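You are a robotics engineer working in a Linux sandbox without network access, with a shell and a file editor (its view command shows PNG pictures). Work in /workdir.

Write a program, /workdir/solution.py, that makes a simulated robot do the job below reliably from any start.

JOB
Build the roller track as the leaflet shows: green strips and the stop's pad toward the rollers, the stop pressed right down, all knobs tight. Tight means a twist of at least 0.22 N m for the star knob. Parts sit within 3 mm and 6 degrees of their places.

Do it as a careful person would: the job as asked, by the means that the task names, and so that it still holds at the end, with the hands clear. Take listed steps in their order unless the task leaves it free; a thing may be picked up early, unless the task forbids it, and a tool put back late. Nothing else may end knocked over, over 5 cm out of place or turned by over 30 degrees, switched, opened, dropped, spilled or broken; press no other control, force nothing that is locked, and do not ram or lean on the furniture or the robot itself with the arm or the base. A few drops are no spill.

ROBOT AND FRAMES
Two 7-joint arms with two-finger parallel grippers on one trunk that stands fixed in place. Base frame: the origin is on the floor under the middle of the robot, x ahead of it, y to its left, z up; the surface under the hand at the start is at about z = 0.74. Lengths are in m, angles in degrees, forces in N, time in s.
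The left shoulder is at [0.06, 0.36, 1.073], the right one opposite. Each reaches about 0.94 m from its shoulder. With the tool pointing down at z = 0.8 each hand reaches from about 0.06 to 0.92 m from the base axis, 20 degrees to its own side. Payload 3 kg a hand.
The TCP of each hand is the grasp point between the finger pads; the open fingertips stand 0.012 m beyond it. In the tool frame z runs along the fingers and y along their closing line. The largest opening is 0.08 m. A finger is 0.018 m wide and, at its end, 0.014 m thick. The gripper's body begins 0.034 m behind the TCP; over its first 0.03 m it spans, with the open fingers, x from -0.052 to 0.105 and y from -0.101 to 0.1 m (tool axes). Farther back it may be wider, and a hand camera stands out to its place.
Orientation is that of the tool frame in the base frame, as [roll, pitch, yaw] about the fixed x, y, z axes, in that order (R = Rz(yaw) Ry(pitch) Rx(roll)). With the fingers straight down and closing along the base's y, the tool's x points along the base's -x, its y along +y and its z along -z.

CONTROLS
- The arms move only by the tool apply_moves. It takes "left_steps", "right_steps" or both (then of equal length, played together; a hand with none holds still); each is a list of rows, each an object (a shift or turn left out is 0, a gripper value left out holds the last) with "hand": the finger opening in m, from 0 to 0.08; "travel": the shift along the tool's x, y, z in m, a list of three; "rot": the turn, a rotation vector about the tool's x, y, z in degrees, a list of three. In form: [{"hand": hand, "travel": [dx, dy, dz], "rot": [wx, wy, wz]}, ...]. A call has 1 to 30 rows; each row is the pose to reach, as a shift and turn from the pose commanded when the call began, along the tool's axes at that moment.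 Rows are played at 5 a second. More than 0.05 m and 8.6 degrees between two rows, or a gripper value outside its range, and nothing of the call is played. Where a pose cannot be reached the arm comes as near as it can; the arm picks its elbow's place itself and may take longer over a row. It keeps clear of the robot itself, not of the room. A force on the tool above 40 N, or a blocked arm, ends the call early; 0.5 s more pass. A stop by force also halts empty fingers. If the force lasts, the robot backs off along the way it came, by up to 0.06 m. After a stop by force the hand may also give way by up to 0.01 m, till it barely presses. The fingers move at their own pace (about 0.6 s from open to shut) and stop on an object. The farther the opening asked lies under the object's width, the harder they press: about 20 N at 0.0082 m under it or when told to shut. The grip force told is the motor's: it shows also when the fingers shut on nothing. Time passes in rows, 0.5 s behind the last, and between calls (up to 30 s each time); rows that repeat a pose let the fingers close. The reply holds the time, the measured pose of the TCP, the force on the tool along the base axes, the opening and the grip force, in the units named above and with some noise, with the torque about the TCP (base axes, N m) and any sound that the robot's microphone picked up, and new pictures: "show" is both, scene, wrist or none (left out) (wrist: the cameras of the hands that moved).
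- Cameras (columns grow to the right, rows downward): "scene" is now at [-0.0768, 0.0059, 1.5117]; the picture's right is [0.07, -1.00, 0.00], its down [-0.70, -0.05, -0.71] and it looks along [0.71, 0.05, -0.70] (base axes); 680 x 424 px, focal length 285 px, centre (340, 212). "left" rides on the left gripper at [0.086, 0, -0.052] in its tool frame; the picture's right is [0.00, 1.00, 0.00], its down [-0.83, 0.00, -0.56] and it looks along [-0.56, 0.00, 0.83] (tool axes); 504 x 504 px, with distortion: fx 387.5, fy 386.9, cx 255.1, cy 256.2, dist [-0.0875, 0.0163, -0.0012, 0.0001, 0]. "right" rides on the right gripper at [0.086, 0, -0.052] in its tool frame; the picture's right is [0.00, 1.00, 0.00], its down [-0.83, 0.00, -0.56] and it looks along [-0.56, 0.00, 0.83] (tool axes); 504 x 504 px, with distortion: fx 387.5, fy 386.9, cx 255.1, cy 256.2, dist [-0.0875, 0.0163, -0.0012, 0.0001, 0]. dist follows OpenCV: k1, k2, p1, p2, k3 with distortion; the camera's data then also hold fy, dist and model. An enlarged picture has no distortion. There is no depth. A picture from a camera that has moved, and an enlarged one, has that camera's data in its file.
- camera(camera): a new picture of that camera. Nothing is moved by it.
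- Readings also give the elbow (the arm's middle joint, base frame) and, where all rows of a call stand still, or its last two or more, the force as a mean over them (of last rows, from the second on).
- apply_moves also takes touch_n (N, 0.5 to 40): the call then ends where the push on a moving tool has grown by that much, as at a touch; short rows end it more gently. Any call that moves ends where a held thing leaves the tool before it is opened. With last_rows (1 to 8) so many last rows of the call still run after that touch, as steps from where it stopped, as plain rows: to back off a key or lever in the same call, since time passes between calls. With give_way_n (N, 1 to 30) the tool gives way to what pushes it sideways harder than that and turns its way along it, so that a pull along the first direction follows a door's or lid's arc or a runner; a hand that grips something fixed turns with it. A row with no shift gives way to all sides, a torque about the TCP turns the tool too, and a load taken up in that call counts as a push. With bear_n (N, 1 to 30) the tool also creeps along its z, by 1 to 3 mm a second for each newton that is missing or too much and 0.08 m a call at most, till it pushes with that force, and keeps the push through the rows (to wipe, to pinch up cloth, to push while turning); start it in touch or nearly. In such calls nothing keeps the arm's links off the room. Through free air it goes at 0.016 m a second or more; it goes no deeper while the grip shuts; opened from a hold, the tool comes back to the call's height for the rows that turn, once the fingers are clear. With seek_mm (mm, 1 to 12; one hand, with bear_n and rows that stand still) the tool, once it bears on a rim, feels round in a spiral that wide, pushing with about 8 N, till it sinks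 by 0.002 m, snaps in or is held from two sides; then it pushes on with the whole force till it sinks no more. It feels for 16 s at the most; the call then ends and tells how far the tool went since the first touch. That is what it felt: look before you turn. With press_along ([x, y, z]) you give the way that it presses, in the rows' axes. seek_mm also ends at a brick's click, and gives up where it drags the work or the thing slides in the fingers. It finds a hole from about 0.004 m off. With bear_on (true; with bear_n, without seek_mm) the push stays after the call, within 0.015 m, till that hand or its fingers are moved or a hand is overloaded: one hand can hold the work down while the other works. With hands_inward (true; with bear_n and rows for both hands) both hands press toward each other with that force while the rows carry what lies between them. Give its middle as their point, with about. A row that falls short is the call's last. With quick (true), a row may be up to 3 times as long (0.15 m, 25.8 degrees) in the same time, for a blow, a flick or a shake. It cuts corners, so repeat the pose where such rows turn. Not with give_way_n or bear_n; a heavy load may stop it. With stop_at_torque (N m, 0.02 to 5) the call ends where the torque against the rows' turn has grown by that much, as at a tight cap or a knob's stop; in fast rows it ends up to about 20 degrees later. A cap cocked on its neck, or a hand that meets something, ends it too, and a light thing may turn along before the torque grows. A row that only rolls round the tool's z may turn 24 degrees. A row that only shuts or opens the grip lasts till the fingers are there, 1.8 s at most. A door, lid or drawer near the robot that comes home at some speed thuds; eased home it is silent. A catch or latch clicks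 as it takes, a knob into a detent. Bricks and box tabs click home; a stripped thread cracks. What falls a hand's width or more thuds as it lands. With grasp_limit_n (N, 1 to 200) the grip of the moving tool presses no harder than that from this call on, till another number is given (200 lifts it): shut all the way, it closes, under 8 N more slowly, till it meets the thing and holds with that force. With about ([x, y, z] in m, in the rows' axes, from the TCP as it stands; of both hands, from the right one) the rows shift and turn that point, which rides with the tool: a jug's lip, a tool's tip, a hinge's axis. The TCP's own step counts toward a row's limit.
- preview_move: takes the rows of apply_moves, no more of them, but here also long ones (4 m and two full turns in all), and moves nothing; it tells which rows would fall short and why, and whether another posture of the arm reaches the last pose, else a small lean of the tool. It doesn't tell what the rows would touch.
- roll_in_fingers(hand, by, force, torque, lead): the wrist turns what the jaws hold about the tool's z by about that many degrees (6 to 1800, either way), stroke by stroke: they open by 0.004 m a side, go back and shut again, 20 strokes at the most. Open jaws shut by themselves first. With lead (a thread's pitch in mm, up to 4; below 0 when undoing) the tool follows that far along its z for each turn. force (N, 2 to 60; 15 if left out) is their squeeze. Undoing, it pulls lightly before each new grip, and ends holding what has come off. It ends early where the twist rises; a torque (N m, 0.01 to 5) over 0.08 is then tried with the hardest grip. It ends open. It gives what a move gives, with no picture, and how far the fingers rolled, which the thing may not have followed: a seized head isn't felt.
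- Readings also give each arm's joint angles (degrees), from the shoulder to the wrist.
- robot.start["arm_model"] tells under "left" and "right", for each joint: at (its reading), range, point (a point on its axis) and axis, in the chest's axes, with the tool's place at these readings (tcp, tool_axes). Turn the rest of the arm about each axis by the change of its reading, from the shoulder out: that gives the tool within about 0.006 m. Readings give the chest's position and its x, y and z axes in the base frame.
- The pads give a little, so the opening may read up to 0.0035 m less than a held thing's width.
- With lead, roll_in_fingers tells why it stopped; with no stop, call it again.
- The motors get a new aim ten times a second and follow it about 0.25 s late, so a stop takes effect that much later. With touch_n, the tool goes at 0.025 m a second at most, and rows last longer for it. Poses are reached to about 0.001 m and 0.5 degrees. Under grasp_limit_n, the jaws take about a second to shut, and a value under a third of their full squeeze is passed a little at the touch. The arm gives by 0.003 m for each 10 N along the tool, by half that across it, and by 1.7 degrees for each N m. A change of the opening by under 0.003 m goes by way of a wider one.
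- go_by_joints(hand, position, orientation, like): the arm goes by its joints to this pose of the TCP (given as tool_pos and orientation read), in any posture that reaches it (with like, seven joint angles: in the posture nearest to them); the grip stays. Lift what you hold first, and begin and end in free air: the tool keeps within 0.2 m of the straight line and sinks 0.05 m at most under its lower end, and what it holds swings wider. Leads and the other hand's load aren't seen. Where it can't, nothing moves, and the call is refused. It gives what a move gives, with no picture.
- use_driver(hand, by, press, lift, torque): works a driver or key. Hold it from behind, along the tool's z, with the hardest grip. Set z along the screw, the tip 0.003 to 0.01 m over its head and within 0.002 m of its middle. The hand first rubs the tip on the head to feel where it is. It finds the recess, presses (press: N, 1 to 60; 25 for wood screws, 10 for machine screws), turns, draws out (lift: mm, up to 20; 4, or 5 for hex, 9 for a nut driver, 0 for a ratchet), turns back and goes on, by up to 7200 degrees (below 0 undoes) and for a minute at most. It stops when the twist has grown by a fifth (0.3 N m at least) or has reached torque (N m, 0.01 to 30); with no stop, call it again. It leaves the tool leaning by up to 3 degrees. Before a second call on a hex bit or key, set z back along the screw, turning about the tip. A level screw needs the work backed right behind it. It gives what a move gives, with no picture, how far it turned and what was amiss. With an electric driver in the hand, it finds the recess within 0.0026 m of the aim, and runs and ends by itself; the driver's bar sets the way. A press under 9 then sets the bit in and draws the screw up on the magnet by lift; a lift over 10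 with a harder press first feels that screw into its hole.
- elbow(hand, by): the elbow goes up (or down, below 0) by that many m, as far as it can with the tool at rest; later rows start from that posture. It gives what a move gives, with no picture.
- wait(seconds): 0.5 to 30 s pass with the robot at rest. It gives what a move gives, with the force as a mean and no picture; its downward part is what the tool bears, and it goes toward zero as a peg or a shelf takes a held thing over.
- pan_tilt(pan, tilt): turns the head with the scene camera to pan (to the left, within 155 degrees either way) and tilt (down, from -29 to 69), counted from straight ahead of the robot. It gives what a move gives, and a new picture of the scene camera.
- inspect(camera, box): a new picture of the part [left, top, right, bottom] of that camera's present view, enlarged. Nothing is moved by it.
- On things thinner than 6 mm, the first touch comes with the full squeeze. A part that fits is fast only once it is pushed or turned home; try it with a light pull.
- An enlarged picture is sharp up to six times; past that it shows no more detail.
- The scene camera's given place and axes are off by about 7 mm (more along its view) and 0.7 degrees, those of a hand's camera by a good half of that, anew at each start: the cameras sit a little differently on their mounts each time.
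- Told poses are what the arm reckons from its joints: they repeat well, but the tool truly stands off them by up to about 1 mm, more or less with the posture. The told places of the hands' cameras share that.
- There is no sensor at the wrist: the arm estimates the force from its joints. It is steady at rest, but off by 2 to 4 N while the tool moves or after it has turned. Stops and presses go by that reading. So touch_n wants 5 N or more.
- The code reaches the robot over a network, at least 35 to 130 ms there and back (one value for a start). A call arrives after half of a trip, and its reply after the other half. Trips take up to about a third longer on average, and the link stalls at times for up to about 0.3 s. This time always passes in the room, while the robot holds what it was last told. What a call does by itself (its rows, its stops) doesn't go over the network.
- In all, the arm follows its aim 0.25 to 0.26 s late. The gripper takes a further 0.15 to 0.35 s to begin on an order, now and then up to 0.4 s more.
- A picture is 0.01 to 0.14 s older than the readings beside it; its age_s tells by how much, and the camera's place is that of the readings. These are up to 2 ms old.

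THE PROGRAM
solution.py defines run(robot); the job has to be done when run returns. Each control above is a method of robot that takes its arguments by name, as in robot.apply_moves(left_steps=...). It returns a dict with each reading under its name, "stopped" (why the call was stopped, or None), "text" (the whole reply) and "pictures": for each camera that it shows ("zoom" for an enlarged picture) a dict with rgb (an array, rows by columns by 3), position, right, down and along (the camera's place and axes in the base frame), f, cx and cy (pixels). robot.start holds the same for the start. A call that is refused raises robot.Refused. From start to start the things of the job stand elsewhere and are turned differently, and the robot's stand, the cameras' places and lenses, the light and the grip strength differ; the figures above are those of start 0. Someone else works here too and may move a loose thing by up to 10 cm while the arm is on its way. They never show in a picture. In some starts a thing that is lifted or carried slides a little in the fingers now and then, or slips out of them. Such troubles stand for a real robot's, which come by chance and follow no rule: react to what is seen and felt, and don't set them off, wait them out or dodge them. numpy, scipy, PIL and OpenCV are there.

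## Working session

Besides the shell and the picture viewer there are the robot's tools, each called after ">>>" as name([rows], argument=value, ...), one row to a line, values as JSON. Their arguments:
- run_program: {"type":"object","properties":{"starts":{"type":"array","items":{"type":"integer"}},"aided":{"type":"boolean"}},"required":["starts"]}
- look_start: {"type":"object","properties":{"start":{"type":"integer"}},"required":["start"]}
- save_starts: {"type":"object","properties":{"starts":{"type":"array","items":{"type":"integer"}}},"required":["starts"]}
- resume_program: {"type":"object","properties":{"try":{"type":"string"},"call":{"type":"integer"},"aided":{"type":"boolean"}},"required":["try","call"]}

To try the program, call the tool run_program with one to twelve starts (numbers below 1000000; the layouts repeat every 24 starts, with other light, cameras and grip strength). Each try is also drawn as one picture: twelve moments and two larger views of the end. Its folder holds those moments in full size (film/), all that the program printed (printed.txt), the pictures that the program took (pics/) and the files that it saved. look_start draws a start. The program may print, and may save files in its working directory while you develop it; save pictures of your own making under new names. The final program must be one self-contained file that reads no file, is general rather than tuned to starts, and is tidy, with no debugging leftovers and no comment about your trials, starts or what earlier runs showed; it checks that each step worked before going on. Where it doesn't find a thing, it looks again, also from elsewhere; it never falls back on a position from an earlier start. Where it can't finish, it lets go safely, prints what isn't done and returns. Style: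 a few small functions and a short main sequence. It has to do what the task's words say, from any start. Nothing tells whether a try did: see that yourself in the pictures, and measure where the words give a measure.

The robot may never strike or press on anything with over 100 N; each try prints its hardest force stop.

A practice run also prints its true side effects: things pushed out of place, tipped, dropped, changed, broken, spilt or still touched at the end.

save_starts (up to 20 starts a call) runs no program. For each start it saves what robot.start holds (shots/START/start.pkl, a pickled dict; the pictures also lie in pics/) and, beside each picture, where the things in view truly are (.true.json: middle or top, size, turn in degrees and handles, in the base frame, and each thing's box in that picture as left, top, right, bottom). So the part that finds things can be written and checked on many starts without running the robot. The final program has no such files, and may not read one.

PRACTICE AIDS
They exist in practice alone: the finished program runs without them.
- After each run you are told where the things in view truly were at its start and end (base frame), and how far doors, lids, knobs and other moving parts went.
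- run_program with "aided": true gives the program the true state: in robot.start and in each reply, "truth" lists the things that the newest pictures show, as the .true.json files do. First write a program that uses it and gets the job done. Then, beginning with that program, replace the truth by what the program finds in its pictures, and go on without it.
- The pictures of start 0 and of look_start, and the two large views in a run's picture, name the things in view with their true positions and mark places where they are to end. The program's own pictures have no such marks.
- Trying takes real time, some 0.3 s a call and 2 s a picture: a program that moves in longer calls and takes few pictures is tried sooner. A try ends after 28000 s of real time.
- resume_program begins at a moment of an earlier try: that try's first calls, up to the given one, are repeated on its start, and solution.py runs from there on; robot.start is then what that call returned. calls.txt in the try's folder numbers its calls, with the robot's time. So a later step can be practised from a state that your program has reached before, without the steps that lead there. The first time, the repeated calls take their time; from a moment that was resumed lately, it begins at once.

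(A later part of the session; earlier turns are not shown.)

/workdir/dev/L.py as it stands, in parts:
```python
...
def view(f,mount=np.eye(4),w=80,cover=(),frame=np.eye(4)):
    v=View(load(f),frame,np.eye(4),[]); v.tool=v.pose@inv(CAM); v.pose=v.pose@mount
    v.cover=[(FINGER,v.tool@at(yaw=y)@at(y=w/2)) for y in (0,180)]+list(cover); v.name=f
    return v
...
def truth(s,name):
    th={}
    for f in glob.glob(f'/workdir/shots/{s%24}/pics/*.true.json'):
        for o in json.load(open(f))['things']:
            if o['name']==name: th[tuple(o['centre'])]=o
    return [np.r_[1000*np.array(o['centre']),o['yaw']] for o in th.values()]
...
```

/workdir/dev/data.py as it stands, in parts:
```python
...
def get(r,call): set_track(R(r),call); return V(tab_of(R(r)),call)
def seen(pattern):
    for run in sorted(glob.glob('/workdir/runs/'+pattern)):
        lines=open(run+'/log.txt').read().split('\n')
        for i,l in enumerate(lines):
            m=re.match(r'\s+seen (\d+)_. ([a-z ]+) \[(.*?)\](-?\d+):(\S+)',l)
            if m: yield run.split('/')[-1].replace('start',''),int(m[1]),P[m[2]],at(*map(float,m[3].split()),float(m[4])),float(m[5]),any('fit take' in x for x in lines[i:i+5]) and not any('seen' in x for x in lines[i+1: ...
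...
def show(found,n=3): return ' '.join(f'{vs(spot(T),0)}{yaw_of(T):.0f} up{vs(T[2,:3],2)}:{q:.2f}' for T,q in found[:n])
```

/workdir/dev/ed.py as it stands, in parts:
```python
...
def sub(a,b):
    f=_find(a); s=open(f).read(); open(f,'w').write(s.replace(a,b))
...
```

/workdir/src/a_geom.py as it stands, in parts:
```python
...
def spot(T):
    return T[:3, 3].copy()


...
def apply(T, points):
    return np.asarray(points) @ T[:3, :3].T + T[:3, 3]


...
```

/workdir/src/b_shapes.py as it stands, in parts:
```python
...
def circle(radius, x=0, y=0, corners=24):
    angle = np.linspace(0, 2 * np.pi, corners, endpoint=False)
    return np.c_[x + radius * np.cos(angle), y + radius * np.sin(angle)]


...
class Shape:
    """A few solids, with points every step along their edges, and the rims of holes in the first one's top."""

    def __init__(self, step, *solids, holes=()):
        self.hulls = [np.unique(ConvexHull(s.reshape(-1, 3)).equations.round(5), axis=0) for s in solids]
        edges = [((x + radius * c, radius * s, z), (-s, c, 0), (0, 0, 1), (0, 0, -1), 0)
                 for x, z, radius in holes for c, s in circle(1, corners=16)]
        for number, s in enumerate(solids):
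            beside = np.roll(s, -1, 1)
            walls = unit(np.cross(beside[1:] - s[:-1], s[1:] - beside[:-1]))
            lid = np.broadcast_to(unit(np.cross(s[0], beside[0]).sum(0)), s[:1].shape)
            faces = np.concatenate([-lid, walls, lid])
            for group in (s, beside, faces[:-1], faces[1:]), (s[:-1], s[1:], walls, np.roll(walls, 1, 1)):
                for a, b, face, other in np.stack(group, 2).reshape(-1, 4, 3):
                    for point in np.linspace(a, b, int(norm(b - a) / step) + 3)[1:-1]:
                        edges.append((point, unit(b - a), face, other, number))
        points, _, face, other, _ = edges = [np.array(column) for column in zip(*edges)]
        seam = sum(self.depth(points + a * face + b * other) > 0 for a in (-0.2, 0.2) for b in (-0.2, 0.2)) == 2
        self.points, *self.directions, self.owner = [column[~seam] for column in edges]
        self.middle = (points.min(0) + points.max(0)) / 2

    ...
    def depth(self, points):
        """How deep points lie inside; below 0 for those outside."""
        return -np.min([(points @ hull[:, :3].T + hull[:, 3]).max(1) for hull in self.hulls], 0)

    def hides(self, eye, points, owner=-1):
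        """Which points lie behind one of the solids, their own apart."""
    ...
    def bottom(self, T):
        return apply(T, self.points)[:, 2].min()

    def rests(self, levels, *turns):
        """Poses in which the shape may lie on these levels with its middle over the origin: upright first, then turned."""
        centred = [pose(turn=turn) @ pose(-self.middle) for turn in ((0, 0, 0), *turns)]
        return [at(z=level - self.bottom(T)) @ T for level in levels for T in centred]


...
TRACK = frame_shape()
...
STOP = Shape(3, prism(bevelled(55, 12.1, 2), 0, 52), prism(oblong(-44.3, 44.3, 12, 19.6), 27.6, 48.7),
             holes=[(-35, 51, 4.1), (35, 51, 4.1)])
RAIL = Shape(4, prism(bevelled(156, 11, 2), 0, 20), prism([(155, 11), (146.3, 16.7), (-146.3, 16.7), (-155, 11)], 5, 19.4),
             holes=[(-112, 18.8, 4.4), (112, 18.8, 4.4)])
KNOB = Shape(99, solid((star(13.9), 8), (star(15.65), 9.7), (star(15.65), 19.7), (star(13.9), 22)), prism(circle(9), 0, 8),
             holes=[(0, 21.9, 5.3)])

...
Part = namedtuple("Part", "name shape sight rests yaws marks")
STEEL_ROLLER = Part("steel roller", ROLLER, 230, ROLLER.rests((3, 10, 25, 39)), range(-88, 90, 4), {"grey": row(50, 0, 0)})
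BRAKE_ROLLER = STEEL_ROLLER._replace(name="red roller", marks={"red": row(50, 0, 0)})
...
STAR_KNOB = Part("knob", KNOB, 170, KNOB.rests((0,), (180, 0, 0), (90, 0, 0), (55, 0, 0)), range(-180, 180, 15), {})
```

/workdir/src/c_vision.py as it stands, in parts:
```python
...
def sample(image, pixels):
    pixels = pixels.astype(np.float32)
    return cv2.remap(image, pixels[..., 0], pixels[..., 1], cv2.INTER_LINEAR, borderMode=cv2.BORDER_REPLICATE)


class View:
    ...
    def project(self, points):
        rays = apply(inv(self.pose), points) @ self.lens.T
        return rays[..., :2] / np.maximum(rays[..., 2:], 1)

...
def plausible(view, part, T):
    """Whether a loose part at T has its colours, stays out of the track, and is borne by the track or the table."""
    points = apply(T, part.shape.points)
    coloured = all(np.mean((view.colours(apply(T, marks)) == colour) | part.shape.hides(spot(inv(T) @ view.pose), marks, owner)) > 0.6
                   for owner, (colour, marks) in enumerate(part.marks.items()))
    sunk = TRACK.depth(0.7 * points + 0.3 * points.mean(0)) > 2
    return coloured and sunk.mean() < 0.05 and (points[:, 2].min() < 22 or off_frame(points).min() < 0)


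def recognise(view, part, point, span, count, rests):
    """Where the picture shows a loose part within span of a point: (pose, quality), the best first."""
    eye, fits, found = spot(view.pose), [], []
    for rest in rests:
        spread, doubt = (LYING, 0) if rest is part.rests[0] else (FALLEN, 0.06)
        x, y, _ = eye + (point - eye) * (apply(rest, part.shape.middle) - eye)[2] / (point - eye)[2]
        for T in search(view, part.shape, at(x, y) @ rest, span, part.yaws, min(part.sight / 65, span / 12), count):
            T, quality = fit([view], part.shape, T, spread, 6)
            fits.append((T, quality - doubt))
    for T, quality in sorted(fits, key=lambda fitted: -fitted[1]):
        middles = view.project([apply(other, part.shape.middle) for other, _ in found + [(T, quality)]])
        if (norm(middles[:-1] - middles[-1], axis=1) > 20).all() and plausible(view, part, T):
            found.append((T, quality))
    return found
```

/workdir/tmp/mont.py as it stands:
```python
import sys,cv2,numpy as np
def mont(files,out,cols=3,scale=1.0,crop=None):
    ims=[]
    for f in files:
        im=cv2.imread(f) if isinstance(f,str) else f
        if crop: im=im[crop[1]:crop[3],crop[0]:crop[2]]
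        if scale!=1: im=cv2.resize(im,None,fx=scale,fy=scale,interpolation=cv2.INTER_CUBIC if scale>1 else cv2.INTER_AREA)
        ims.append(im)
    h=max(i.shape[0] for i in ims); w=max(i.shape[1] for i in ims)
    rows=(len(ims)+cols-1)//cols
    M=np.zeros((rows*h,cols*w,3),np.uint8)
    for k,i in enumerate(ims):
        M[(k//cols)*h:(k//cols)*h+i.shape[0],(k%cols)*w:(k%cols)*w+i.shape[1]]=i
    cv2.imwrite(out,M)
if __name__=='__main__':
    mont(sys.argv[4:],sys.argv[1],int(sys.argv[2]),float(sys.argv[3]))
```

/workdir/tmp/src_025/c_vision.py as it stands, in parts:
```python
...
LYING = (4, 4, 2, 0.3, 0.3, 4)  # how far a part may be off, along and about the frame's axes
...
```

```bash
cd /workdir && cat src/f_*.py src/z_*.py
```

```text
# ---------------------------------------------------------------- the steps

STOP_SEAT = at(0, -190, 36)


def fit_roller(hand, part, slot):
    """The hand leans no more than its reach demands, so that its wide body clears the frame and the stop."""
    seat = at(0, slot, 40)
    holds = [pose(turn=(-hand.sign * (lean - 8) / 4.5, 0, 0)) @ grip((-lean, 0, 2.5), 0, lean) for lean in range(8, 40, 2)]
    take(hand, part, lambda T: [T @ G for G in holds if hand.reaches(at(x=4) @ seat @ G)])
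    set_down(hand, part, seat, 20)
    let_go(hand)
    confirm([hand], part, seat, 3)


def pass_stop(left):
    """Stand the stop on the near bar, where the right hand gets at it."""
    take(left, END_STOP, lambda T: [T @ grip((0, 4, 42), yaw, lean) for yaw, lean in ((180, -10), (180, -20), (0, 28))])
    set_down(left, END_STOP, at(-79, 0, 50, -90), 8, tolerance=2)
    let_go(left)


def fit_stop(right):
    take(right, END_STOP, lambda T: [T @ grip((0, 4, 42))])
    set_down(right, END_STOP, at(z=3) @ STOP_SEAT, 16, push=16)
    let_go(right)


def press_stop(right):
    right.move(STOP_SEAT @ grip((0, 0, 100)), STOP_SEAT @ grip((0, 0, 80)), width=0, hold=3)
    lower([right], 14, 4)
    right.move(hold=12, bear_n=28)
    right.shift(z=20)
    right.move(aim(apply(STOP_SEAT, (0, 0, 40)), 150, -40, 0), width=80, hold=1)
    confirm([right], END_STOP, STOP_SEAT, 1.5)


def fit_near_rail(right, left):
    seat = at(-79, 0, 50, -90)
    take(right, GUIDE_RAIL, lambda T: [T @ grip((x, 3, 17)) for x in (0, 12, -12, 24, -24)])
    left.swing(aim((-79, 200, 130), 220, 90, 0))
    left.move(aim((-79, 150, 85), 220, 90, 0), width=80)
    set_down(right, GUIDE_RAIL, seat, 33, [left], 1.3)
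    let_go(right)
    confirm([right, left], GUIDE_RAIL, seat)


def pass_far_rail(left):
    """Lay the rail on the rollers: no hand reaches the middle of its place, so both take it from here by its ends."""
    take(left, GUIDE_RAIL, lambda T: [T @ grip((x, 3, 17), 180) for x in (0, 12, -12, 24, -24)])
    set_down(left, GUIDE_RAIL, at(-28, 55, 54.5, 84), 10, tolerance=3)
    let_go(left)


def end_grip(hand, out):
    """Tool pose, in the far rail's axes, with the outer fingertip of the open hand at the rail's end."""
    return grip((hand.sign * (156 + out), 0, 11), -90, 28) @ pose(turn=(-16 * hand.sign, 0, 0)) @ at(0, 40 * hand.sign, -12)


def pinch_rail(hands):
    """Press the far rail between the two hands, and tell its pose."""
    T, _ = find(hands[0], GUIDE_RAIL, lambda T: [T @ end_grip(hands[0], 8)] if spot(T)[2] > 40 else [])
    for hand in hands:
        hand.swing(at(z=130) @ T @ end_grip(hand, 40))
    play({hand: [at(z=70) @ T @ end_grip(hand, 10)] for hand in hands}, hold=1)
    T = left_at[GUIDE_RAIL.name] = measure(hands, GUIDE_RAIL, T, LYING)
    play({hand: [at(z=30) @ T @ end_grip(hand, 8)] for hand in hands})
    check(lower(hands, 30, 10) < 5, "the fingers don't get to the rail's ends")
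    play({hand: [T @ end_grip(hand, -10)] for hand in hands}, step=2, hold=2)
    return T


def thread_rail(hands, T, seat):
    """Carry the pinched rail from T over its studs, line its holes up with them and lower it."""
    across = at(*spot(seat), yaw_of(seat) - yaw_of(T)) @ at(*-spot(T))
    play({hand: [at(z=34) @ hand.pose, at(z=38) @ across @ hand.pose] for hand in hands}, step=4, turn=2, hold=1)
    held, holes = inv(hands[0].pose) @ at(z=38) @ seat, [(112 * hand.sign, 0, 0) for hand in hands]
    for _ in range(6):
        T = measure(hands, GUIDE_RAIL, hands[0].pose @ held, (3, 3, 3, 1, 3, 1))
        held, misses = inv(hands[0].pose) @ T, apply(at(z=32) @ seat, holes) - apply(T, holes)
        if abs(misses).max() < 0.6:
            break
        misses[:, 1] = misses[:, 1].mean()
        play({hand: [pose(miss) @ hand.pose] for hand, miss in zip(hands, misses)}, step=2, hold=1)
    check(lower(hands, 25) < 4, "the rail doesn't go onto its studs")


def fit_far_rail(*hands):
    T, seat = pinch_rail(hands), at(79, 0, 50, 90)
    way_back = {hand: [at(z=36) @ hand.pose, at(z=3) @ hand.pose] for hand in hands}
    try:
        thread_rail(hands, T, seat)
    except Trouble:
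        play(way_back, step=4, turn=2)
        raise
    finally:
        play({hand: [at(y=18 * hand.sign) @ hand.pose, at(-20, 18 * hand.sign, 50) @ hand.pose] for hand in hands}, step=5, hold=1)
    confirm(hands, GUIDE_RAIL, seat)


def take_knob(hand, least_lean):
    ways = [(yaw, 0) for yaw in (150, 185, 110)] + [(yaw, lean) for lean in (35, 45) for yaw in (10, 45, -20)]
    take(hand, STAR_KNOB, lambda T: [grip(apply(T, (0, 0, 16 + lean / 12)), yaw * hand.sign, lean)
                                     for yaw, lean in ways if lean >= least_lean])


def pass_knob(right):
    take_knob(right, 0)
    set_down(right, STAR_KNOB, at(-165, 0, 0, yaw_of(right.source)), 8, tolerance=3)
    let_go(right)


def wrist_range(hand, lean):
    """The yaw at which a stroke on a knob begins, and how far it can go with this lean of the hand."""
    return (23 - 17 * hand.sign, 46) if lean > 10 else (75 + 70 * hand.sign, 150)


def stroke(hand, start, angle):
    """Grip the knob, turn it clockwise, let go and go back."""
    hand.move(hand.pose, turned(hand.pose, -angle), width=0, stop_at_torque=0.5)
    hand.part = None
    hand.move(hand.pose, turned(hand.pose, wrap(yaw_of(start) - yaw_of(hand.pose))), width=46)
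    hand.move(start)


def start_knob(hand, stud, lean):
    take_knob(hand, lean)
    yaw, sweep = wrist_range(hand, lean_of(hand.pose))
    set_down(hand, STAR_KNOB, stud @ at(z=7.5, yaw=yaw + yaw_of(hand.source) - yaw_of(hand.pose)), 6, tolerance=0.8)
    del left_at[STAR_KNOB.name]
    stroke(hand, hand.pose, sweep)
    see_knob(hand, stud @ at(z=7))


def see_knob(hand, T):
    """The pose of a knob on its stud, near T but turned any way."""
    seen = refit([hand.look()], STAR_KNOB, T, (0.7, 0.7, 3, 0.5, 0.5, 20), T)
    check(norm(spot(seen - T)[:2]) < 3, "the knob isn't on its stud")
    return at(*spot(T)[:2], spot(seen)[2], yaw_of(seen))


def tighten_knob(hand, stud, lean):
    """Turn the knob till it is down on the rail and, twice running, stays behind the fingers at their hardest grip."""
    yaw, sweep = wrist_range(hand, lean)
    start = stud @ grip((0, 0, 19), yaw, lean)
    hand.travel(start, width=46)
    hand.move(start, hold=1)
    T, stayed = see_knob(hand, stud @ at(z=4)), 0
    for _ in range(3600 // sweep):
        angle = 30 if stayed else sweep
        count = 300 // sweep if spot(T - stud)[2] > 2.5 and not stayed else 1
        for _ in range(count):
            stroke(hand, start, angle)
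        before, T = T, see_knob(hand, turned(T, -count * angle))
        stayed = stayed + 1 if abs(wrap(yaw_of(T) - yaw_of(before), 60)) < 4 else 0
        if stayed == 2:
            break
    check(stayed == 2 and spot(T - stud)[2] < 3.5, "the knob isn't down and tight")
    built.append((KNOB, T))
    hand.shift(z=40)


# ---------------------------------------------------------------- the job

def back_off(hand):
    """Put back what the hand holds, or note where it was lost, and take the hand away."""
    if hand.part and hand.width > 10:
        with suppress(Trouble):
            hand.travel(at(z=20) @ hand.source @ inv(hand.held))
        lower([hand], spot(hand.pose @ hand.held - hand.source)[2] + 2, 4)
    if hand.part:
        T = hand.pose @ hand.held
        left_at[hand.part.name] = T if hand.width > 10 else at(*spot(T)[:2], yaw=yaw_of(T)) @ hand.part.rests[0]
    let_go(hand)


def attempt(hands, step, *arguments):
    """Do a step with the other hand out of the way; try it anew if it doesn't work."""
    busy = [hand for hand in hands if any(hand is argument for argument in arguments)]
    for tries_left in range(3, -1, -1):
        try:
            for hand in hands:
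                if hand not in busy or len(busy) > 1:
                    hand.rest()
            return step(*arguments)
        except (Trouble, hands[0].robot.Refused) as trouble:
            print(f"{step.__name__}: {trouble}")
            for hand in busy:
                with suppress(Trouble):
                    back_off(hand)
            if not tries_left:
                raise


def job(left, right):
    steps = [(find_frame, right), (find_frame, left),
             (fit_roller, left, STEEL_ROLLER, 84), (fit_roller, left, STEEL_ROLLER, 140),
             (fit_roller, right, STEEL_ROLLER, 28), (fit_roller, right, STEEL_ROLLER, -28),
             (fit_roller, left, BRAKE_ROLLER, -84), (fit_roller, right, STEEL_ROLLER, -140),
             (pass_stop, left), (fit_stop, right), (press_stop, right),
             (pass_far_rail, left), (fit_far_rail, left, right), (fit_near_rail, right, left)]
    for hand, x, lean in (left, 79, 35), (left, -79, 0), (right, -79, 0), (right, 79, 35):
        stud = at(x, 112 * hand.sign, 70)
        steps += [(pass_knob, right)] * (hand is left) + [(start_knob, hand, stud, lean), (tighten_knob, hand, stud, lean)]
    return steps


def run(robot):
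    hands = Hand(robot, "left"), Hand(robot, "right")
    steps = job(*hands)
    try:
        while steps:
            attempt(hands, *steps[0])
            del steps[0]
        print("The roller track is built.")
    except (Trouble, robot.Refused):
        print("Not done:", ", ".join(dict.fromkeys(step.__name__ for step, *_ in steps)))
    for hand in hands:
        with suppress(Trouble, robot.Refused):
            hand.rest()


# ================= DEBUG (development only)
import pickle, os, time, traceback, sys, json
np.set_printoptions(precision=2, suppress=True, linewidth=220)
def log(*a):
    with open('log.txt', 'a') as f: print(*a, file=f)
def vs(v, n=1): return '[' + ' '.join(f'{x:.{n}f}' for x in v) + ']'
def ps(T): return f'{vs(spot(T))} {vs(turn_of(T))}'
CALL = [0]
_note = Hand.note
def note(s, r):
    _note(s, r); s.r = r
    extra = {k: v for k, v in r.items() if not k.startswith(('left_', 'right_', 'chest', 'head', 'time', 'text', 'pictures', 'truth', 'stopped', 'arm_model', 'stops so')) and 'joints allow' not in k}
    z = s.pose[:3, 2]; st = r['stopped'] or ''
    if 'asked' in st: st = 'TWIST' if 'torque' in st else 'TOUCH'
    log(f"  #{CALL[0]}", s.side[0], r['time'], vs(spot(s.pose)), f'yaw {yaw_of(s.pose):.1f} lean {np.degrees(np.arccos(min(1, -z[2]))):.1f}', 'F', vs(r[s.side + '_wrist_force']), 'M', vs(r[s.side + '_ft_torque'], 2), 'w', round(float(s.width), 1), r[s.side + '_grip_force'], 'q', vs(r[s.side + '_joint angles'], 0), st, extra or '')
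Hand.note = note
_look = Hand.look
def look(s, *a, **k):
    v = _look(s, *a, **k); v.name = f'{CALL[0]:04d}_{s.side[0]}'
    with open('views.txt', 'a') as f: print(json.dumps([v.name, s.frame.tolist(), s.mount.tolist(), s.pose.tolist(), s.width]), file=f)
    return v
Hand.look = look
def overlay(v, items, scale=2):
    im = cv2.resize(v.image[:, :, ::-1].clip(0, 255).astype(np.uint8), None, fx=scale, fy=scale, interpolation=cv2.INTER_CUBIC)
    for (sh, T), col in zip(items, [(0, 0, 255), (255, 80, 0), (0, 200, 0), (255, 0, 255)] * 9):
        P = apply(T, v.outline(sh, T)[0]); P = P[v.shows(P)]
        for u in v.project(P): cv2.circle(im, tuple(np.round(((u + .5) * scale - .5) * 16).astype(int).tolist()), 16, col, -1, cv2.LINE_AA, 4)
    return im
def shape_name(sh): return next((k for k, v in globals().items() if v is sh), '?')
def dump(v, *items): cv2.imwrite(f'o_{getattr(v, "name", "x")}.jpg', overlay(v, items, 1.5), [cv2.IMWRITE_JPEG_QUALITY, 80])
DEBUG_FITS = [True]
_fit = fit
FITS = []
def fit(views, shape, T, spread, *a):
    T1, q = _fit(views, shape, T, spread, *a); FITS.append((T1, q))
    if shape is TRACK: views[0].F = T1, q
    return T1, q
_refit = refit
def refit(views, part, T, *a):
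    FITS.clear(); T1 = None; t = time.process_time()
    try:
        T1 = _refit(views, part, T, *a); return T1
    finally:
        T1, q = next((f for f in FITS if f[0] is T1), max(FITS, key=lambda f: f[1]))
        log('    fit', sys._getframe(1).f_code.co_name, views[0].name, shape_name(part.shape), f'n{len(FITS)}', 'd', vs(spot(T1 - T)), vs(turn_of(T1 @ inv(T))), 'at', ps(T1), f'q {q:.2f}', *[f'F{vs(spot(v.F[0]))}{v.F[1]:.2f}' for v in views if hasattr(v, 'F')])
        if DEBUG_FITS:
            for v in views: dump(v, (part.shape, T1))
_recognise = recognise
def recognise(view, part, *a):
    found = _recognise(view, part, *a)
    if DEBUG_FITS:
        log('    seen', view.name, part.name, *[f'{vs(spot(T))}{yaw_of(T):.0f}:{q:.2f}' for T, q in found[:6]]); dump(view, *[(part.shape, T) for T, q in found[:4 if a[1] > 50 else 1]])
    return found
_adjust = adjust
def adjust(model, spread, reach):
    x, q = _adjust(model, spread, reach)
    if len(spread) > 6: log('CAL', vs(x, 2), f'q {q:.2f}')
    return x, q
_check = check
def check(c, text):
    if not c: log('TROUBLE', CALL[0], text)
    _check(c, text)
STEP = [0]
_attempt = attempt
def attempt(hands, step, *a):
    with open('states.txt', 'a') as f:
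        print(json.dumps(dict(step=STEP[0], call=CALL[0], cal=[(h.frame.tolist(), h.mount.tolist()) for h in hands], built=[(shape_name(s), T.tolist()) for s, T in built], left_at={k: T.tolist() for k, T in left_at.items()})), file=f)
    if STEP[0] >= globals().get('UNTIL', 99): raise Trouble('until')
    log('STEP', STEP[0], step.__name__, a[0].side, 'call', CALL[0], time.strftime('%H:%M:%S')); STEP[0] += 1
    return _attempt(hands, step, *a)
_job = job
def job(*hands):
    steps = _job(*hands)
    if 'RESUME' in globals():
        for h, (f, m) in zip(hands, RESUME['cal']):
            h.pose = inv(np.array(f)) @ h.frame @ h.pose; h.frame, h.mount = np.array(f), np.array(m)
        built[:] = [(globals()[s], np.array(T)) for s, T in RESUME['built']]; left_at.update({k: np.array(T) for k, T in RESUME['left_at'].items()})
        STEP[0] = RESUME['step']; CALL[0] += RESUME['call']; steps = steps[STEP[0]:]
        if 'PRE' in globals(): PRE(*hands)
    return steps
class Counting:
    def __init__(s, r): s._r = r
    def __getattr__(s, k):
        a = getattr(s._r, k)
        if k in ('start', 'Refused'): return a
        def f(**kw):
            CALL[0] += 1
            try: return a(**kw)
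            except s._r.Refused as e:
                log('TROUBLE', CALL[0], 'refused', k, e); raise
        return f
_run = run
def run(robot):
    try: _run(Counting(robot))
    except Exception:
        log(traceback.format_exc()); print(traceback.format_exc()[-300:])
    log('END', CALL[0], time.strftime('%H:%M:%S'))
```

```bash
cd /workdir && cat dev/mock.py dev/data.py dev/t32.py dev/pm dev/lb dev/resume.sh dev/build.sh dev/ed.py; ls runs | tail -30; df -h /workdir | tail -1
```

```text
"""kinematic dry run with true vision: reach, wrist range and collisions"""
import L
from L import *
F0=at(827,12,740)
Hand.note=L._note; L.check=L._check; L.job=L._job
NAMES={'steel roller':(STEEL_ROLLER,90),'brake roller':(BRAKE_ROLLER,90),'end stop':(END_STOP,90),'guide rail':(GUIDE_RAIL,0),'star knob':(STAR_KNOB,0)}
BODY=Shape(12, solid((oblong(-30, 30, -101, 101), -70), (oblong(-20, 20, -100, 100), -38)),prism(oblong(-50, 104, -25, 25), -70, -41))
class Robot:
    class Refused(Exception): pass
    def __init__(s,n,rng=None):
        s.T={'left':at(562,340,1030)@grip(yaw=180),'right':at(630,-284,1090)@grip(yaw=180)}; s.w={'left':80,'right':80}; s.held={}; s.notes={}; s.calls=s.rows=0; s.step=''
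        s.parts=[[p,at(*(o[:2]-spot(F0)[:2]),0,o[3]+d)@p.rests[0]] for k,(p,d) in NAMES.items() for o in truth(n,k)]
    def reply(s):
        s.calls+=1; r={'stopped':None}
        for k,T in s.T.items(): r.update({k+'_tool_pos':spot(T)/1000,k+'_orientation':Rotation.from_matrix(T[:3,:3]).as_euler('xyz',degrees=True),k+'_width':s.w[k]/1000})
        return r
    def wait(s,seconds): return s.reply()
    def say(s,k,T): s.notes.setdefault((s.step,k),f'{vs(spot(T),0)}{yaw_of(T):.0f}')
    def put(s,k,T):
        s.T[k]=T; G=inv(F0)@T; h=H[k]; s.rows+=1
        ray=spot(T)-(60,360*h.sign,1073); a=np.arccos(unit(ray)@T[:3,2])-np.radians(23)
        if ray@ray+225**2-450*norm(ray)*np.cos(a)>716**2: s.say(k+' reach',G)
        if abs(h.twist(G))>160: s.say(k+' twist',G)
        if apply(G,BODY.points)[:,2].min()<1: s.say(k+' table',G)
        mine=s.held.get(k,(None,))[0]
        if mine is not None: mine[1]=G@s.held[k][1]
        for name,sh,P in [('frame',TRACK,at())]+[(p.name,p.shape,P) for p,P in s.parts if mine is None or P is not mine[1]]:
            if norm(spot(P-G))>(330 if sh is TRACK or sh is RAIL else 200) or G[2,3]>200: continue
            if BODY.holds(apply(inv(G)@P,sh.points)).any(): s.say(k+' body-'+name,G)
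            if mine is not None and s.fast and (mine[0].shape.holds(apply(inv(at(z=1.5)@mine[1])@P,sh.points)).any()): s.say(k+' load-'+name,G)
    def go_by_joints(s,hand,position,orientation,like):
        s.fast=True; s.put(hand,pose(1000*np.array(position),Rotation.from_euler('xyz',orientation,degrees=True).as_rotvec(degrees=True))); return s.reply()
    def apply_moves(s,**o):
        s.fast='touch_n' not in o and 'stop_at_torque' not in o
        for k in s.T:
            T0=s.T[k]; last=at()
            for r in o.get(k+'_steps',[]):
                P=pose(1000*np.array(r['travel']),r['rot']); assert norm(spot(P-last))<50 and norm(turn_of(inv(last)@P))<8.6; last=P
                if 'hand' in r:
                    if r['hand']>0:
                        s.w[k]=1000*r['hand']
                        if k in s.held: s.settle(s.held.pop(k)[0])
                    elif k not in s.held and s.w[k]>0:
                        G=inv(F0)@s.T[k]; near=[p for p in s.parts if p[0].shape.holds(apply(inv(p[1])@G,[(0,0,z) for z in (0,5,9)])).any()]
                        s.w[k]=np.ptp(apply(inv(G)@near[0][1],near[0][0].shape.points)[:,1]) if near else 0
                        if near: s.held[k]=near[0],inv(G)@near[0][1]
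                s.put(k,T0@P)
        return s.reply()
    def settle(s,p):
        p[1]=at(z=1.5*(s.step.split()[1] not in('tighten_knob',)))@p[1]
class FakeView:
    def __init__(s,h): s.pose=h.pose@CAM; s.cover=[]
    def sees(s,P):
        c=apply(inv(s.pose),P); return (abs(c[:,:2]/c[:,2:])<0.62).all(1).mean()>0.7
Hand.look=lambda h: FakeView(h)
def find_frame(h): h.pose=inv(F0)@h.frame@h.pose; h.frame=F0
def recognise(view,part,near,span,count):
    out=[(T,.8) for p,T in R.parts if p.name==part.name and abs(spot(T-near[0]))[:2].max()<span+4 and view.sees(apply(T,p.shape.points))]
    return [(turned(T,wrap(yaw_of(T),180)-yaw_of(T)) if part.shape is ROLLER else T,q) for T,q in out]
def refit(views,part,T,spread,axes):
    p=min((p for p in R.parts if p[0].name==part.name),key=lambda p:norm(spot(p[1]-T)))
    name=R.step.split()[1]
    if name in('fit_far_rail','press_stop'): p[1]=T
    if name=='tighten_knob': p[1]=at(*spot(T)[:2],70)
    return p[1]
def attempt(hands,step,*a):
    H.update({h.side:h for h in hands}); R.n=getattr(R,'n',-1)+1; R.step=f'{R.n} {step.__name__}'
    if HOOK: HOOK[0](R)
    return L._attempt(hands,step,*a)
H={}; HOOK=[]
L.find_frame,L.recognise,L.refit,L.attempt=find_frame,recognise,refit,attempt; L.fit=lambda *a:(at(),0)
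def dry(n):
    global R
    R=Robot(n); built.clear(); left_at.clear(); barred.clear(); said=[]; L.print=lambda *a:said.append(' '.join(a)); L._run(R)
    print(n,R.calls,R.rows,said if len(said)>1 else '',*[f'\n    {a}: {b} {c}' for (a,b),c in R.notes.items()])
if __name__=='__main__':
    for n in map(int,sys.argv[1:]): dry(n)
"""all recorded looks: run, call, kind, part, pose, quality, the built parts at that time"""
import L,copy
from L import *
P={p.name:p for p in (STEEL_ROLLER,BRAKE_ROLLER,END_STOP,GUIDE_RAIL,STAR_KNOB)}
def tab_of(run):
    rows=[json.loads(l) for l in open(run+'/views.txt')]
    pics=[f for f in sorted(glob.glob(run+'/pics/*.png'),key=lambda f:int(os.path.basename(f).split('_')[0])) if not os.path.basename(f).startswith('000')]
    if len(pics)>len(rows): pics=pics[-len(rows):]
    return {int(n[:4]):(f,np.array(F),np.array(M),np.array(Q),w,n) for (n,F,M,Q,w),f in zip(rows,pics)}
BARE=copy.deepcopy(TRACK.__dict__)
def set_track(run,call):
    st=[s for s in map(json.loads,open(run+'/states.txt')) if s['call']<call][-1]
    TRACK.__dict__.update(copy.deepcopy(BARE))
    for n,T in st['built']:
        T=np.array(T); x,y,z=spot(T)
        TRACK.add(getattr(L,n),{'ROLLER':at(0,28*round(y/28),40),'STOP':STOP_SEAT,'RAIL':at(79*np.sign(x),0,50,90*np.sign(x)),'KNOB':T}[n])
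def R(r): return glob.glob('/workdir/runs/'+r.replace('_','_start'))[0]
def get(r,call): set_track(R(r),call); return V(tab_of(R(r)),call)
def seen(pattern):
    for run in sorted(glob.glob('/workdir/runs/'+pattern)):
        lines=open(run+'/log.txt').read().split('\n')
        for i,l in enumerate(lines):
            m=re.match(r'\s+seen (\d+)_. ([a-z ]+) \[(.*?)\](-?\d+):(\S+)',l)
            if m: yield run.split('/')[-1].replace('start',''),int(m[1]),P[m[2]],at(*map(float,m[3].split()),float(m[4])),float(m[5]),any('fit take' in x for x in lines[i:i+5]) and not any('seen' in x for x in lines[i+1:i+4])
def centre(v):
    e,d=spot(v.pose),v.pose[:3,2]; return e-d*e[2]/d[2]
def show(found,n=3): return ' '.join(f'{vs(spot(T),0)}{yaw_of(T):.0f} up{vs(T[2,:3],2)}:{q:.2f}' for T,q in found[:n])
from data import *
import subprocess
print(subprocess.getoutput("grep -l 'TROUBLE.*left the tool' /workdir/runs/024*/log.txt; grep -h -A12 'TROUBLE.*left the tool' /workdir/runs/024*/log.txt | grep 'seen.*rail' | cut -c1-80"))
for r,c,p,pt in ('025_55',194,'rail',None),('025_55',192,'rail',(-215,225,12)),('025_56',497,'knob',None),('025_56',499,'knob',(-177,-333,11)),('025_70',622,'knob',None),('025_70',624,'knob',(36,-255,11)),('025_63',79,'steel roller',None),('025_63',162,'steel roller',None),('025_50',146,'stop',(25,470,26)):
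    v=get(r,c); t=time.time()
    f=recognise(v,P[p],centre(v),290,12,P[p].rests) if pt is None else recognise(v,P[p],np.array(pt),24,4,P[p].rests)
    print(r,c,f'{time.time()-t:.0f}s',show(f))
#!/usr/bin/env python3
# montage of raw pictures: pm cols scale RUN:call ...
import sys,glob,os,cv2,numpy as np,json
cols,sc=int(sys.argv[1]),float(sys.argv[2]); ims=[]
for a in sys.argv[3:]:
    r,c,*box=a.split(':'); d=glob.glob(f'/workdir/runs/{r.replace("_","_start")}')[0]
    names=[json.loads(l)[0] for l in open(d+'/views.txt')]
    pics=[f for f in sorted(glob.glob(d+'/pics/*.png'),key=lambda f:int(os.path.basename(f).split('_')[0])) if not os.path.basename(f).startswith('000')]
    o=c.endswith('o'); c=int(c.rstrip('o')); i=[int(n[:4]) for n in names].index(c)
    im=cv2.imread(f'{d}/o_{names[i]}.jpg' if o else pics[i-len(names)])
    if box: x,y,h=(np.array(box[0].split(','),float)*len(im)/504).astype(int); im=im[max(y-h,0):y+h,max(x-h,0):x+h]
    im=cv2.resize(im,(int(504*sc),)*2,interpolation=cv2.INTER_CUBIC); cv2.putText(im,a,(3,14),0,.45,(0,255,255),1); ims.append(im)
ims+=[0*ims[0]]*(-len(ims)%cols)
cv2.imwrite('/workdir/tmp/m.jpg',np.vstack([np.hstack(ims[i:i+cols]) for i in range(0,len(ims),cols)]))
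#!/usr/bin/env python3
# brief log: lb RUN first_call last_call [x: no moves]
import sys,re,glob
a,b=int(sys.argv[2]),int(sys.argv[3]); call=0; moves=len(sys.argv)<5
for l in open(glob.glob(f'/workdir/runs/{sys.argv[1]}')[0]+'/log.txt'):
    m=re.search(r'#(\d+)|(\d{4})_[lr]|call (\d+)',l)
    if m: call=int(next(g for g in m.groups() if g))
    if not a<=call<=b: continue
    l=re.sub(r' +',' ',l.rstrip()); l=re.sub(r'-0\.0\b','0',l); l=re.sub(r'\.0\b','',l)
    if l.startswith(' fit'): print(l.replace(' fit measure','  m').replace(' fit ','  ')[:170])
    elif l.startswith(' #'):
        if moves or 'TOUCH' in l or 'stopped' in l: print(re.sub(r' q \[.*?\]| M \[.*?\]|yaw |lean ','',l)[:170] if 'Q' not in sys.argv[0] else re.sub('yaw |lean ','',l)[:220])
    else: print(l[:135])
#!/bin/bash
# resume.sh RUNDIR STEP [UNTIL] [extra files]  -> builds solution.py, prints the call to resume at
cd /workdir
python3 - "$1" "$2" "${3:-99}" <<'P'
import json,sys
s=[x for x in map(json.loads,open(f'runs/{sys.argv[1]}/states.txt')) if x['step']==int(sys.argv[2])][0]
open('tmp/resume.py','w').write(f'\nRESUME={s!r}\nUNTIL={sys.argv[3]}\n'); print('call',s['call'])
P
dev/build.sh tmp/resume.py "${@:4}"
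#!/bin/bash
# usage: build.sh [extra files...]  -> solution.py with debug hooks
cd /workdir; cat src/[a-y]_*.py "$@" src/z_debug.py > solution.py; python3 -c "import ast;ast.parse(open('solution.py').read())"; wc -l solution.py
import re,glob
def _find(a):
    fs=[f for f in glob.glob('/workdir/src/[a-y]_*.py') if a in open(f).read()]; assert len(fs)==1,(a,fs); return fs[0]
def sub(a,b):
    f=_find(a); s=open(f).read(); open(f,'w').write(s.replace(a,b))
def redef(name,new):
    f=_find(f'\ndef {name}('); s=open(f).read(); m=re.search(rf'^def {name}\(.*\n(?:(?: .*)?\n)*',s,re.M)
    open(f,'w').write((s[:m.start()]+(new.strip('\n')+'\n\n\n' if new else '')+s[m.end():]).rstrip('\n')+'\n')
021_start7
021_start9
022_start3
023_start10
023_start3
023_start5
024_start25
024_start26
024_start29
024_start31
024_start34
024_start35
024_start37
024_start39
024_start40
024_start43
024_start45
024_start47
025_start50
025_start54
025_start55
025_start56
025_start59
025_start61
025_start62
025_start63
025_start67
025_start68
025_start70
025_start71
/dev/vda        252G  3.6G   78G   5% /
```

```bash
cd /workdir/dev && cat L.py | head -40; for r in 024_start25 024_start29 024_start37 024_start45 025_start55 025_start56 025_start59 025_start63 025_start70; do echo == $r; grep -B1 'TROUBLE.*\(left the tool\|slipped\)' ../runs/$r/log.txt | sed 's/ M \[.*\] w/ w/; s/ q \[.*\]//' | cut -c1-130; done; grep -c 'TROUBLE.*\(left the tool\|slipped\)' ../runs/02[1-5]*/log.txt | sed 's/.*runs.//; s/.log.txt//' | tr '\n' ' '; ./pm 3 0.9 025_63:79 025_56:497 025_70:622
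```

```text
import glob,json,sys,time
sys.path.insert(0,'/workdir/tmp')
from mont import mont
for _f in sorted(glob.glob('/workdir/src/[a-y]_*.py'))+['/workdir/src/z_debug.py']: exec(compile(open(_f).read(),_f,'exec'))
log=print; DEBUG_FITS.clear()
def load(f):
    f=f.replace('.png','')
    d=json.load(open(f+'.json')); d['rgb']=cv2.imread(f+'.png')[:,:,::-1].copy(); return d
CAM=pose((86,0,-52),turn_of(np.c_[(0,1,0),(-.8269,0,-.5623),(-.5623,0,.8269)]))
def view(f,mount=np.eye(4),w=80,cover=(),frame=np.eye(4)):
    v=View(load(f),frame,np.eye(4),[]); v.tool=v.pose@inv(CAM); v.pose=v.pose@mount
    v.cover=[(FINGER,v.tool@at(yaw=y)@at(y=w/2)) for y in (0,180)]+list(cover); v.name=f
    return v
import re
def truth(s,name):
    th={}
    for f in glob.glob(f'/workdir/shots/{s%24}/pics/*.true.json'):
        for o in json.load(open(f))['things']:
            if o['name']==name: th[tuple(o['centre'])]=o
    return [np.r_[1000*np.array(o['centre']),o['yaw']] for o in th.values()]
def cal(run,side):
    for l in open(run+'/log.txt'):
        if l.startswith('CAL '+side):
            n=[float(x) for x in re.findall(r'-?\d+\.?\d*',l)]; return pose(n[:3],n[3:6]),pose(n[6:9],n[9:12])
def views_of(run):
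    run=glob.glob(f'/workdir/runs/{run}*')[0] if '/' not in run else run
    rows=[json.loads(l) for l in open(run+'/views.txt')]
    pics=[f for f in sorted(glob.glob(run+'/pics/*.png'),key=lambda f:int(os.path.basename(f).split('_')[0])) if not os.path.basename(f).startswith('000') and ('left' in f or 'right' in f)]
    out={}
    for name,F,M,P,w in rows:
        F,M,P=map(np.array,(F,M,P))
        for f in pics:
            d=json.load(open(f[:-4]+'.json'))
            if norm(1000*np.array(d['position'])-spot(F@P@CAM))<1.5 and os.path.basename(f).split('_')[1][0]==name[-1]:
                out[int(name[:4])]=(f,F,M,P,w,name); pics.remove(f); break
    return out
def V(tab,n):
    f,F,M,P,w,name=tab[n]; v=View(load(f),F,M,[(FINGER,P@at(yaw=y)@at(y=w/2)) for y in (0,180)]); v.tool=P; v.name=name; return v
def crop(v,items,centre,half,scale=5):
    im=overlay(v,items,scale); u=(v.project(np.array([centre],float))[0]*scale).astype(int); h=half*scale
== 024_start25
  #77 r 128.6 [-27.2 -348.2 150.3] yaw -8.3 lean 20.3 F [-0.1 2.0 0.0] w 0.0 16.3 stopped in row 7 (right hand): the held thing le
TROUBLE 77 stopped in row 7 (right hand): the held thing left the tool; the commanded pose is now the measured one
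--
  #167 l 288.6 [-22.9 365.1 150.9] yaw 137.2 lean 10.0 F [0.6 -1.0 -0.9] w 0.0 15.4 stopped in row 9 (left hand): the held thing l
TROUBLE 167 stopped in row 9 (left hand): the held thing left the tool; the commanded pose is now the measured one
--
  #636 r 1138.5 [-76.6 107.3 155.5] yaw -10.4 lean 35.8 F [1.7 -0.7 0.4] w 0.0 17.2 stopped in row 4 (right hand): the held thing 
TROUBLE 636 stopped in row 4 (right hand): the held thing left the tool; the commanded pose is now the measured one
== 024_start29
  #214 l 370.0 [-243.2 226.8 149.9] yaw 94.0 lean 0.4 F [0.8 0.5 -1.9] w 0.0 31.6 stopped in row 8 (left hand): the held thing lef
TROUBLE 214 stopped in row 8 (left hand): the held thing left the tool; the commanded pose is now the measured one
== 024_start37
  #86 r 148.8 [-32.8 -283.1 148.9] yaw 1.5 lean 14.0 F [0.6 2.5 2.7] w 0.0 20.5 stopped in row 8 (right hand): the held thing left
TROUBLE 86 stopped in row 8 (right hand): the held thing left the tool; the commanded pose is now the measured one
== 024_start45
  #611 r 1047.9 [-79.8 114.1 147.4] yaw -9.9 lean 34.7 F [-0.9 -0.3 -0.9] w 0.0 19.7 stopped in row 4 (right hand): the held thing
TROUBLE 611 stopped in row 4 (right hand): the held thing left the tool; the commanded pose is now the measured one
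== 025_start55
  #188 l 326.5 [-197.5 200.8 83.7] yaw 103.9 lean 0.7 F [-0.2 0.5 -1.0] w 0.0 22.8 stopped in row 8 (left hand): the held thing le
TROUBLE 188 stopped in row 8 (left hand): the held thing left the tool; the commanded pose is now the measured one
== 025_start56
  #490 r 856.1 [-153.0 -207.7 102.7] yaw -150.1 lean 0.2 F [0.7 1.0 0.7] w 0.0 31.1 stopped in row 15 (right hand): the held thing
TROUBLE 490 stopped in row 15 (right hand): the held thing left the tool; the commanded pose is now the measured one
== 025_start59
  #121 l 198.8 [-41.3 35.5 118.4] yaw 8.7 lean 26.2 F [0.2 -1.9 0.1] w 0.0 22.8 stopped in row 15 (left hand): the held thing left
TROUBLE 121 stopped in row 15 (left hand): the held thing left the tool; the commanded pose is now the measured one
--
  #135 l 224.9 [-71.7 180.6 118.1] yaw 16.0 lean 26.5 F [0.5 -1.3 -0.2] w 0.0 20.6 stopped in row 8 (left hand): the held thing le
TROUBLE 135 stopped in row 8 (left hand): the held thing left the tool; the commanded pose is now the measured one
== 025_start63
  #72 r 123.4 [-30.2 -19.2 120.1] yaw -2.3 lean 19.9 F [0.5 -0.5 0.5] w 0.0 24.8 stopped in row 21 (right hand): the held thing le
TROUBLE 72 stopped in row 21 (right hand): the held thing left the tool; the commanded pose is now the measured one
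== 025_start70
  #615 r 1122.5 [-42.4 -192.8 122.8] yaw 23.5 lean 35.1 F [2.5 -2.6 1.5] w 0.0 15.7 stopped in row 13 (right hand): the held thing
TROUBLE 615 stopped in row 13 (right hand): the held thing left the tool; the commanded pose is now the measured one
021_start1:0 021_start12:0 021_start13:0 021_start16:0 021_start19:0 021_start2:0 021_start21:0 021_start22:0 021_start3:0 021_start5:0 021_start7:0 021_start9:0 022_start3:0 023_start10:0 023_start3:0 023_start5:0 024_start25:3 024_start26:0 024_start29:1 024_start31:0 024_start34:0 024_start35:0 024_start37:1 024_start39:0 024_start40:0 024_start43:0 024_start45:1 024_start47:0 025_start50:0 025_start54:0 025_start55:1 025_start56:1 025_start59:2 025_start61:0 025_start62:0 025_start63:1 025_start67:0 025_start68:0 025_start70:1 025_start71:0 
```

View /workdir/tmp/m.jpg

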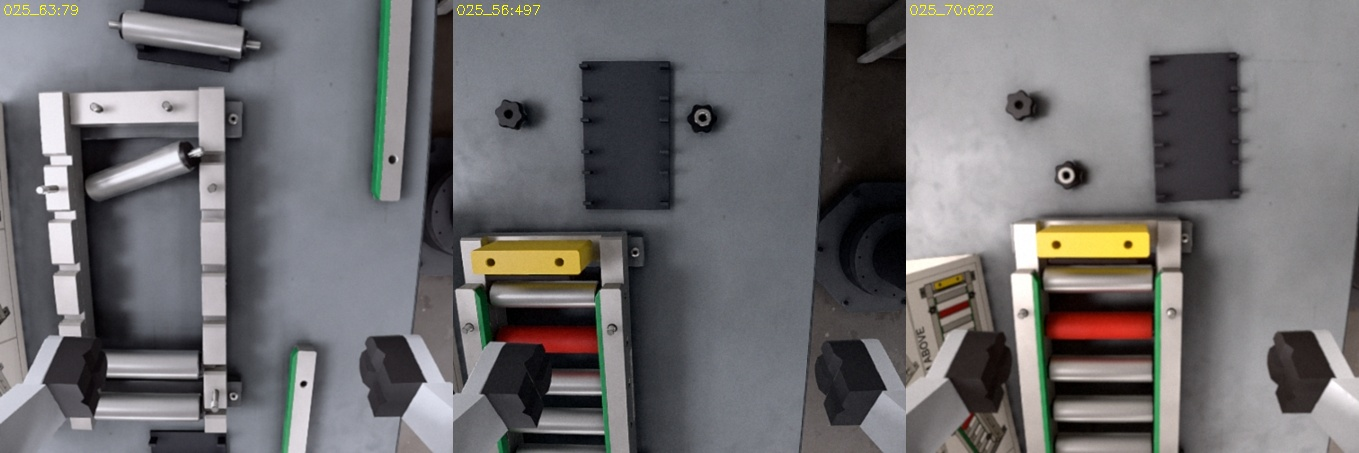

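```bash
cd /workdir/dev && export OMP_NUM_THREADS=1 && cat > t33.py <<'E'
from data import *
rows=[]
for r,c,p,T,q,close in seen('02[45]_*'):
    if p is STAR_KNOB and q>0.45:
        v=get(r,c); cast=np.median(v.image[::8,::8],(0,1))+10
        b=lambda rad,z: ((sample(v.image,v.project(apply(T,np.c_[circle(rad),np.full(24,z)]))[None])[0]+10)/cast)[:,1]
        rows.append((close,np.percentile(b(7.3,22),60),np.percentile(b(12,22),60),r,c,q))
for close in 0,1:
    x=sorted([r for r in rows if r[0]==close],key=lambda r:-r[1]); print(len(x),np.percentile([r[1] for r in x],(0,50,90)))
    for r in x[:7]: print('  %.2f %.2f'%r[1:3],*r[3:])
print(sorted(int(o[1]-12) for s in range(24) for o in truth(s,'guide rail')))
E
python3 t33.py; ./pm 4 0.6 025_56:499:252,252,70 025_70:624:252,252,70 025_56:499o:252,252,70 025_63:162
```

```text
58 [0.18 0.3  0.88]
  1.13 1.09 025_50 720 0.64
  1.08 0.23 025_56 735 0.8
  1.04 0.17 025_56 497 0.87
  0.94 0.20 025_56 737 0.46
  0.88 0.16 025_56 745 0.71
  0.88 0.17 025_56 730 0.71
  0.88 0.16 025_56 627 0.74
80 [0.21 0.7  0.99]
  1.46 1.40 025_50 517 0.64
  1.24 1.20 025_50 622 0.67
  1.17 1.15 025_70 502 0.71
  1.03 1.03 024_43 503 0.66
  1.02 1.01 025_61 526 0.66
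  1.01 1.01 025_70 266 0.62
  1.01 1.02 025_50 501 0.65
[-354, -336, -336, -309, -308, -288, -284, -279, -275, -270, -263, -259, -258, -254, -252, -248, -247, -222, -219, -214, -213, -198, -194, -190, 144, 150, 158, 171, 174, 178, 180, 180, 181, 210, 227, 233, 234, 235, 245, 246, 254, 260, 260, 279, 283, 285, 294, 310]
```

View /workdir/tmp/m.jpg

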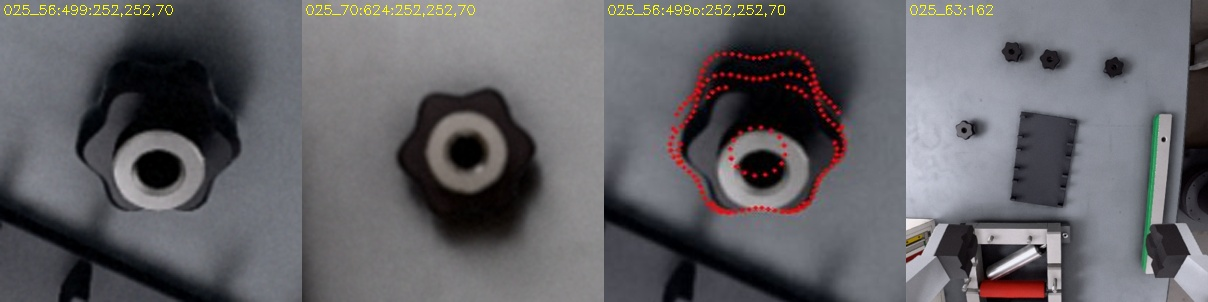

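```bash
cd /workdir/dev && export OMP_NUM_THREADS=1 && python3 - <<'E'
from ed import *
sub('''and the rims of holes in the first one's top."""''','''and the rims of holes in their top or bottom."""''')
sub('''        edges = [((x + radius * c, radius * s, z), (-s, c, 0), (0, 0, 1), (0, 0, -1), 0)
                 for x, z, radius in holes for c, s in circle(1, corners=16)]''','''        edges = [((x + radius * c, radius * s, z), (-s, c, 0), (0, 0, up), (0, 0, up / 2), 0)
                 for x, z, radius, up in holes for c, s in circle(1, corners=16)]''')
sub("holes=[(-35, 51, 4.1), (35, 51, 4.1)]","holes=[(-35, 51, 4.1, 1), (35, 51, 4.1, 1)]")
sub("holes=[(-112, 18.8, 4.4), (112, 18.8, 4.4)]","holes=[(-112, 18.8, 4.4, 1), (112, 18.8, 4.4, 1)]")
sub("holes=[(0, 21.9, 5.3)]","holes=[(0, 21.9, 5.3, 1), (0, 0, 4.6, -1)]")
sub("ROLLER.rests((3, 10, 25, 39))","ROLLER.rests((3, 13, 25, 39), (0, 13, 0), (0, -13, 0))")
sub("(LYING, 0) if rest is part.rests[0] else (FALLEN, 0.06)","LYING if rest[2, 2] > 0.99 else FALLEN, 0.06 * (rest is not part.rests[0])")
sub('''    sunk = TRACK.depth(0.7 * points + 0.3 * points.mean(0)) > 2
    return coloured and sunk.mean() < 0.05 and (''','''    sunk, hidden = TRACK.depth(0.7 * points + 0.3 * points.mean(0)) > 2, TRACK.hides(spot(view.pose), points)
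    return coloured and sunk.mean() < 0.05 and hidden.mean() < 0.5 and (''')
E
sed -i 3d t32.py; python3 t32.py
cat > t34.py <<'E'
from data import *
for r,c,pt in ('025_56',499,(-177,-333,11)),('025_70',624,(36,-255,11)):
    v=get(r,c)
    for rest in STAR_KNOB.rests: print(show(recognise(v,STAR_KNOB,np.array(pt),24,4,[rest]),1))
E
python3 t34.py
```

```text
025_55 194 50s [-229 228 7]-104 up[0.00 -0.76 0.65]:0.86 [-100 26 72]-90 up[-0.01 -0.99 -0.12]:0.56 [-95 5 71]-90 up[0.00 -0.98 0.20]:0.42
025_55 192 4s [-229 228 8]-104 up[0.00 -0.77 0.64]:0.83 [-206 225 17]-104 up[-0.00 -1.00 0.02]:0.05
025_56 497 18s [-177 -333 -0]120 up[-0.00 0.00 1.00]:0.89 [37 -341 -0]-15 up[-0.00 -0.00 1.00]:0.67
025_56 499 1s [-177 -334 20]60 up[0.01 0.02 -1.00]:0.52 [-166 -333 22]-120 up[0.02 -0.03 -1.00]:0.06
025_70 622 16s [38 -256 21]148 up[-0.00 0.02 -1.00]:0.65 [88 -334 -0]16 up[-0.00 0.00 1.00]:0.65 [188 -97 16]17 up[0.00 1.00 -0.04]:0.36
025_70 624 1s [37 -256 20]-154 up[0.00 0.01 -1.00]:0.51
025_63 79 46s [-49 -267 18]-9 up[0.00 -0.00 1.00]:0.69 [-1 69 67]-5 up[0.20 0.00 0.98]:0.55 [-30 -183 71]3 up[0.20 0.01 0.98]:0.43
025_63 162 54s [-0 -147 18]0 up[-0.00 0.00 1.00]:0.38 [-7 -105 68]9 up[-0.18 -0.01 0.98]:0.37 [-4 -96 18]-1 up[0.00 -0.00 1.00]:0.36
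025_50 146 5s [25 469 -0]-15 up[-0.00 -0.00 1.00]:0.78 [41 464 53]-15 up[0.03 0.02 -1.00]:0.25 [23 467 52]11 up[1.00 -0.01 0.02]:0.20
[-181 -337 -0]60 up[0.00 0.00 1.00]:0.31
[-177 -334 20]60 up[0.01 0.02 -1.00]:0.52
[-192 -343 12]121 up[0.00 1.00 -0.04]:0.21
[-169 -330 3]-60 up[0.00 0.80 0.59]:0.25
[36 -256 -0]148 up[0.00 0.00 1.00]:0.33
[37 -256 20]-154 up[0.00 0.01 -1.00]:0.51

[23 -265 9]135 up[-0.01 0.78 0.62]:0.21
```

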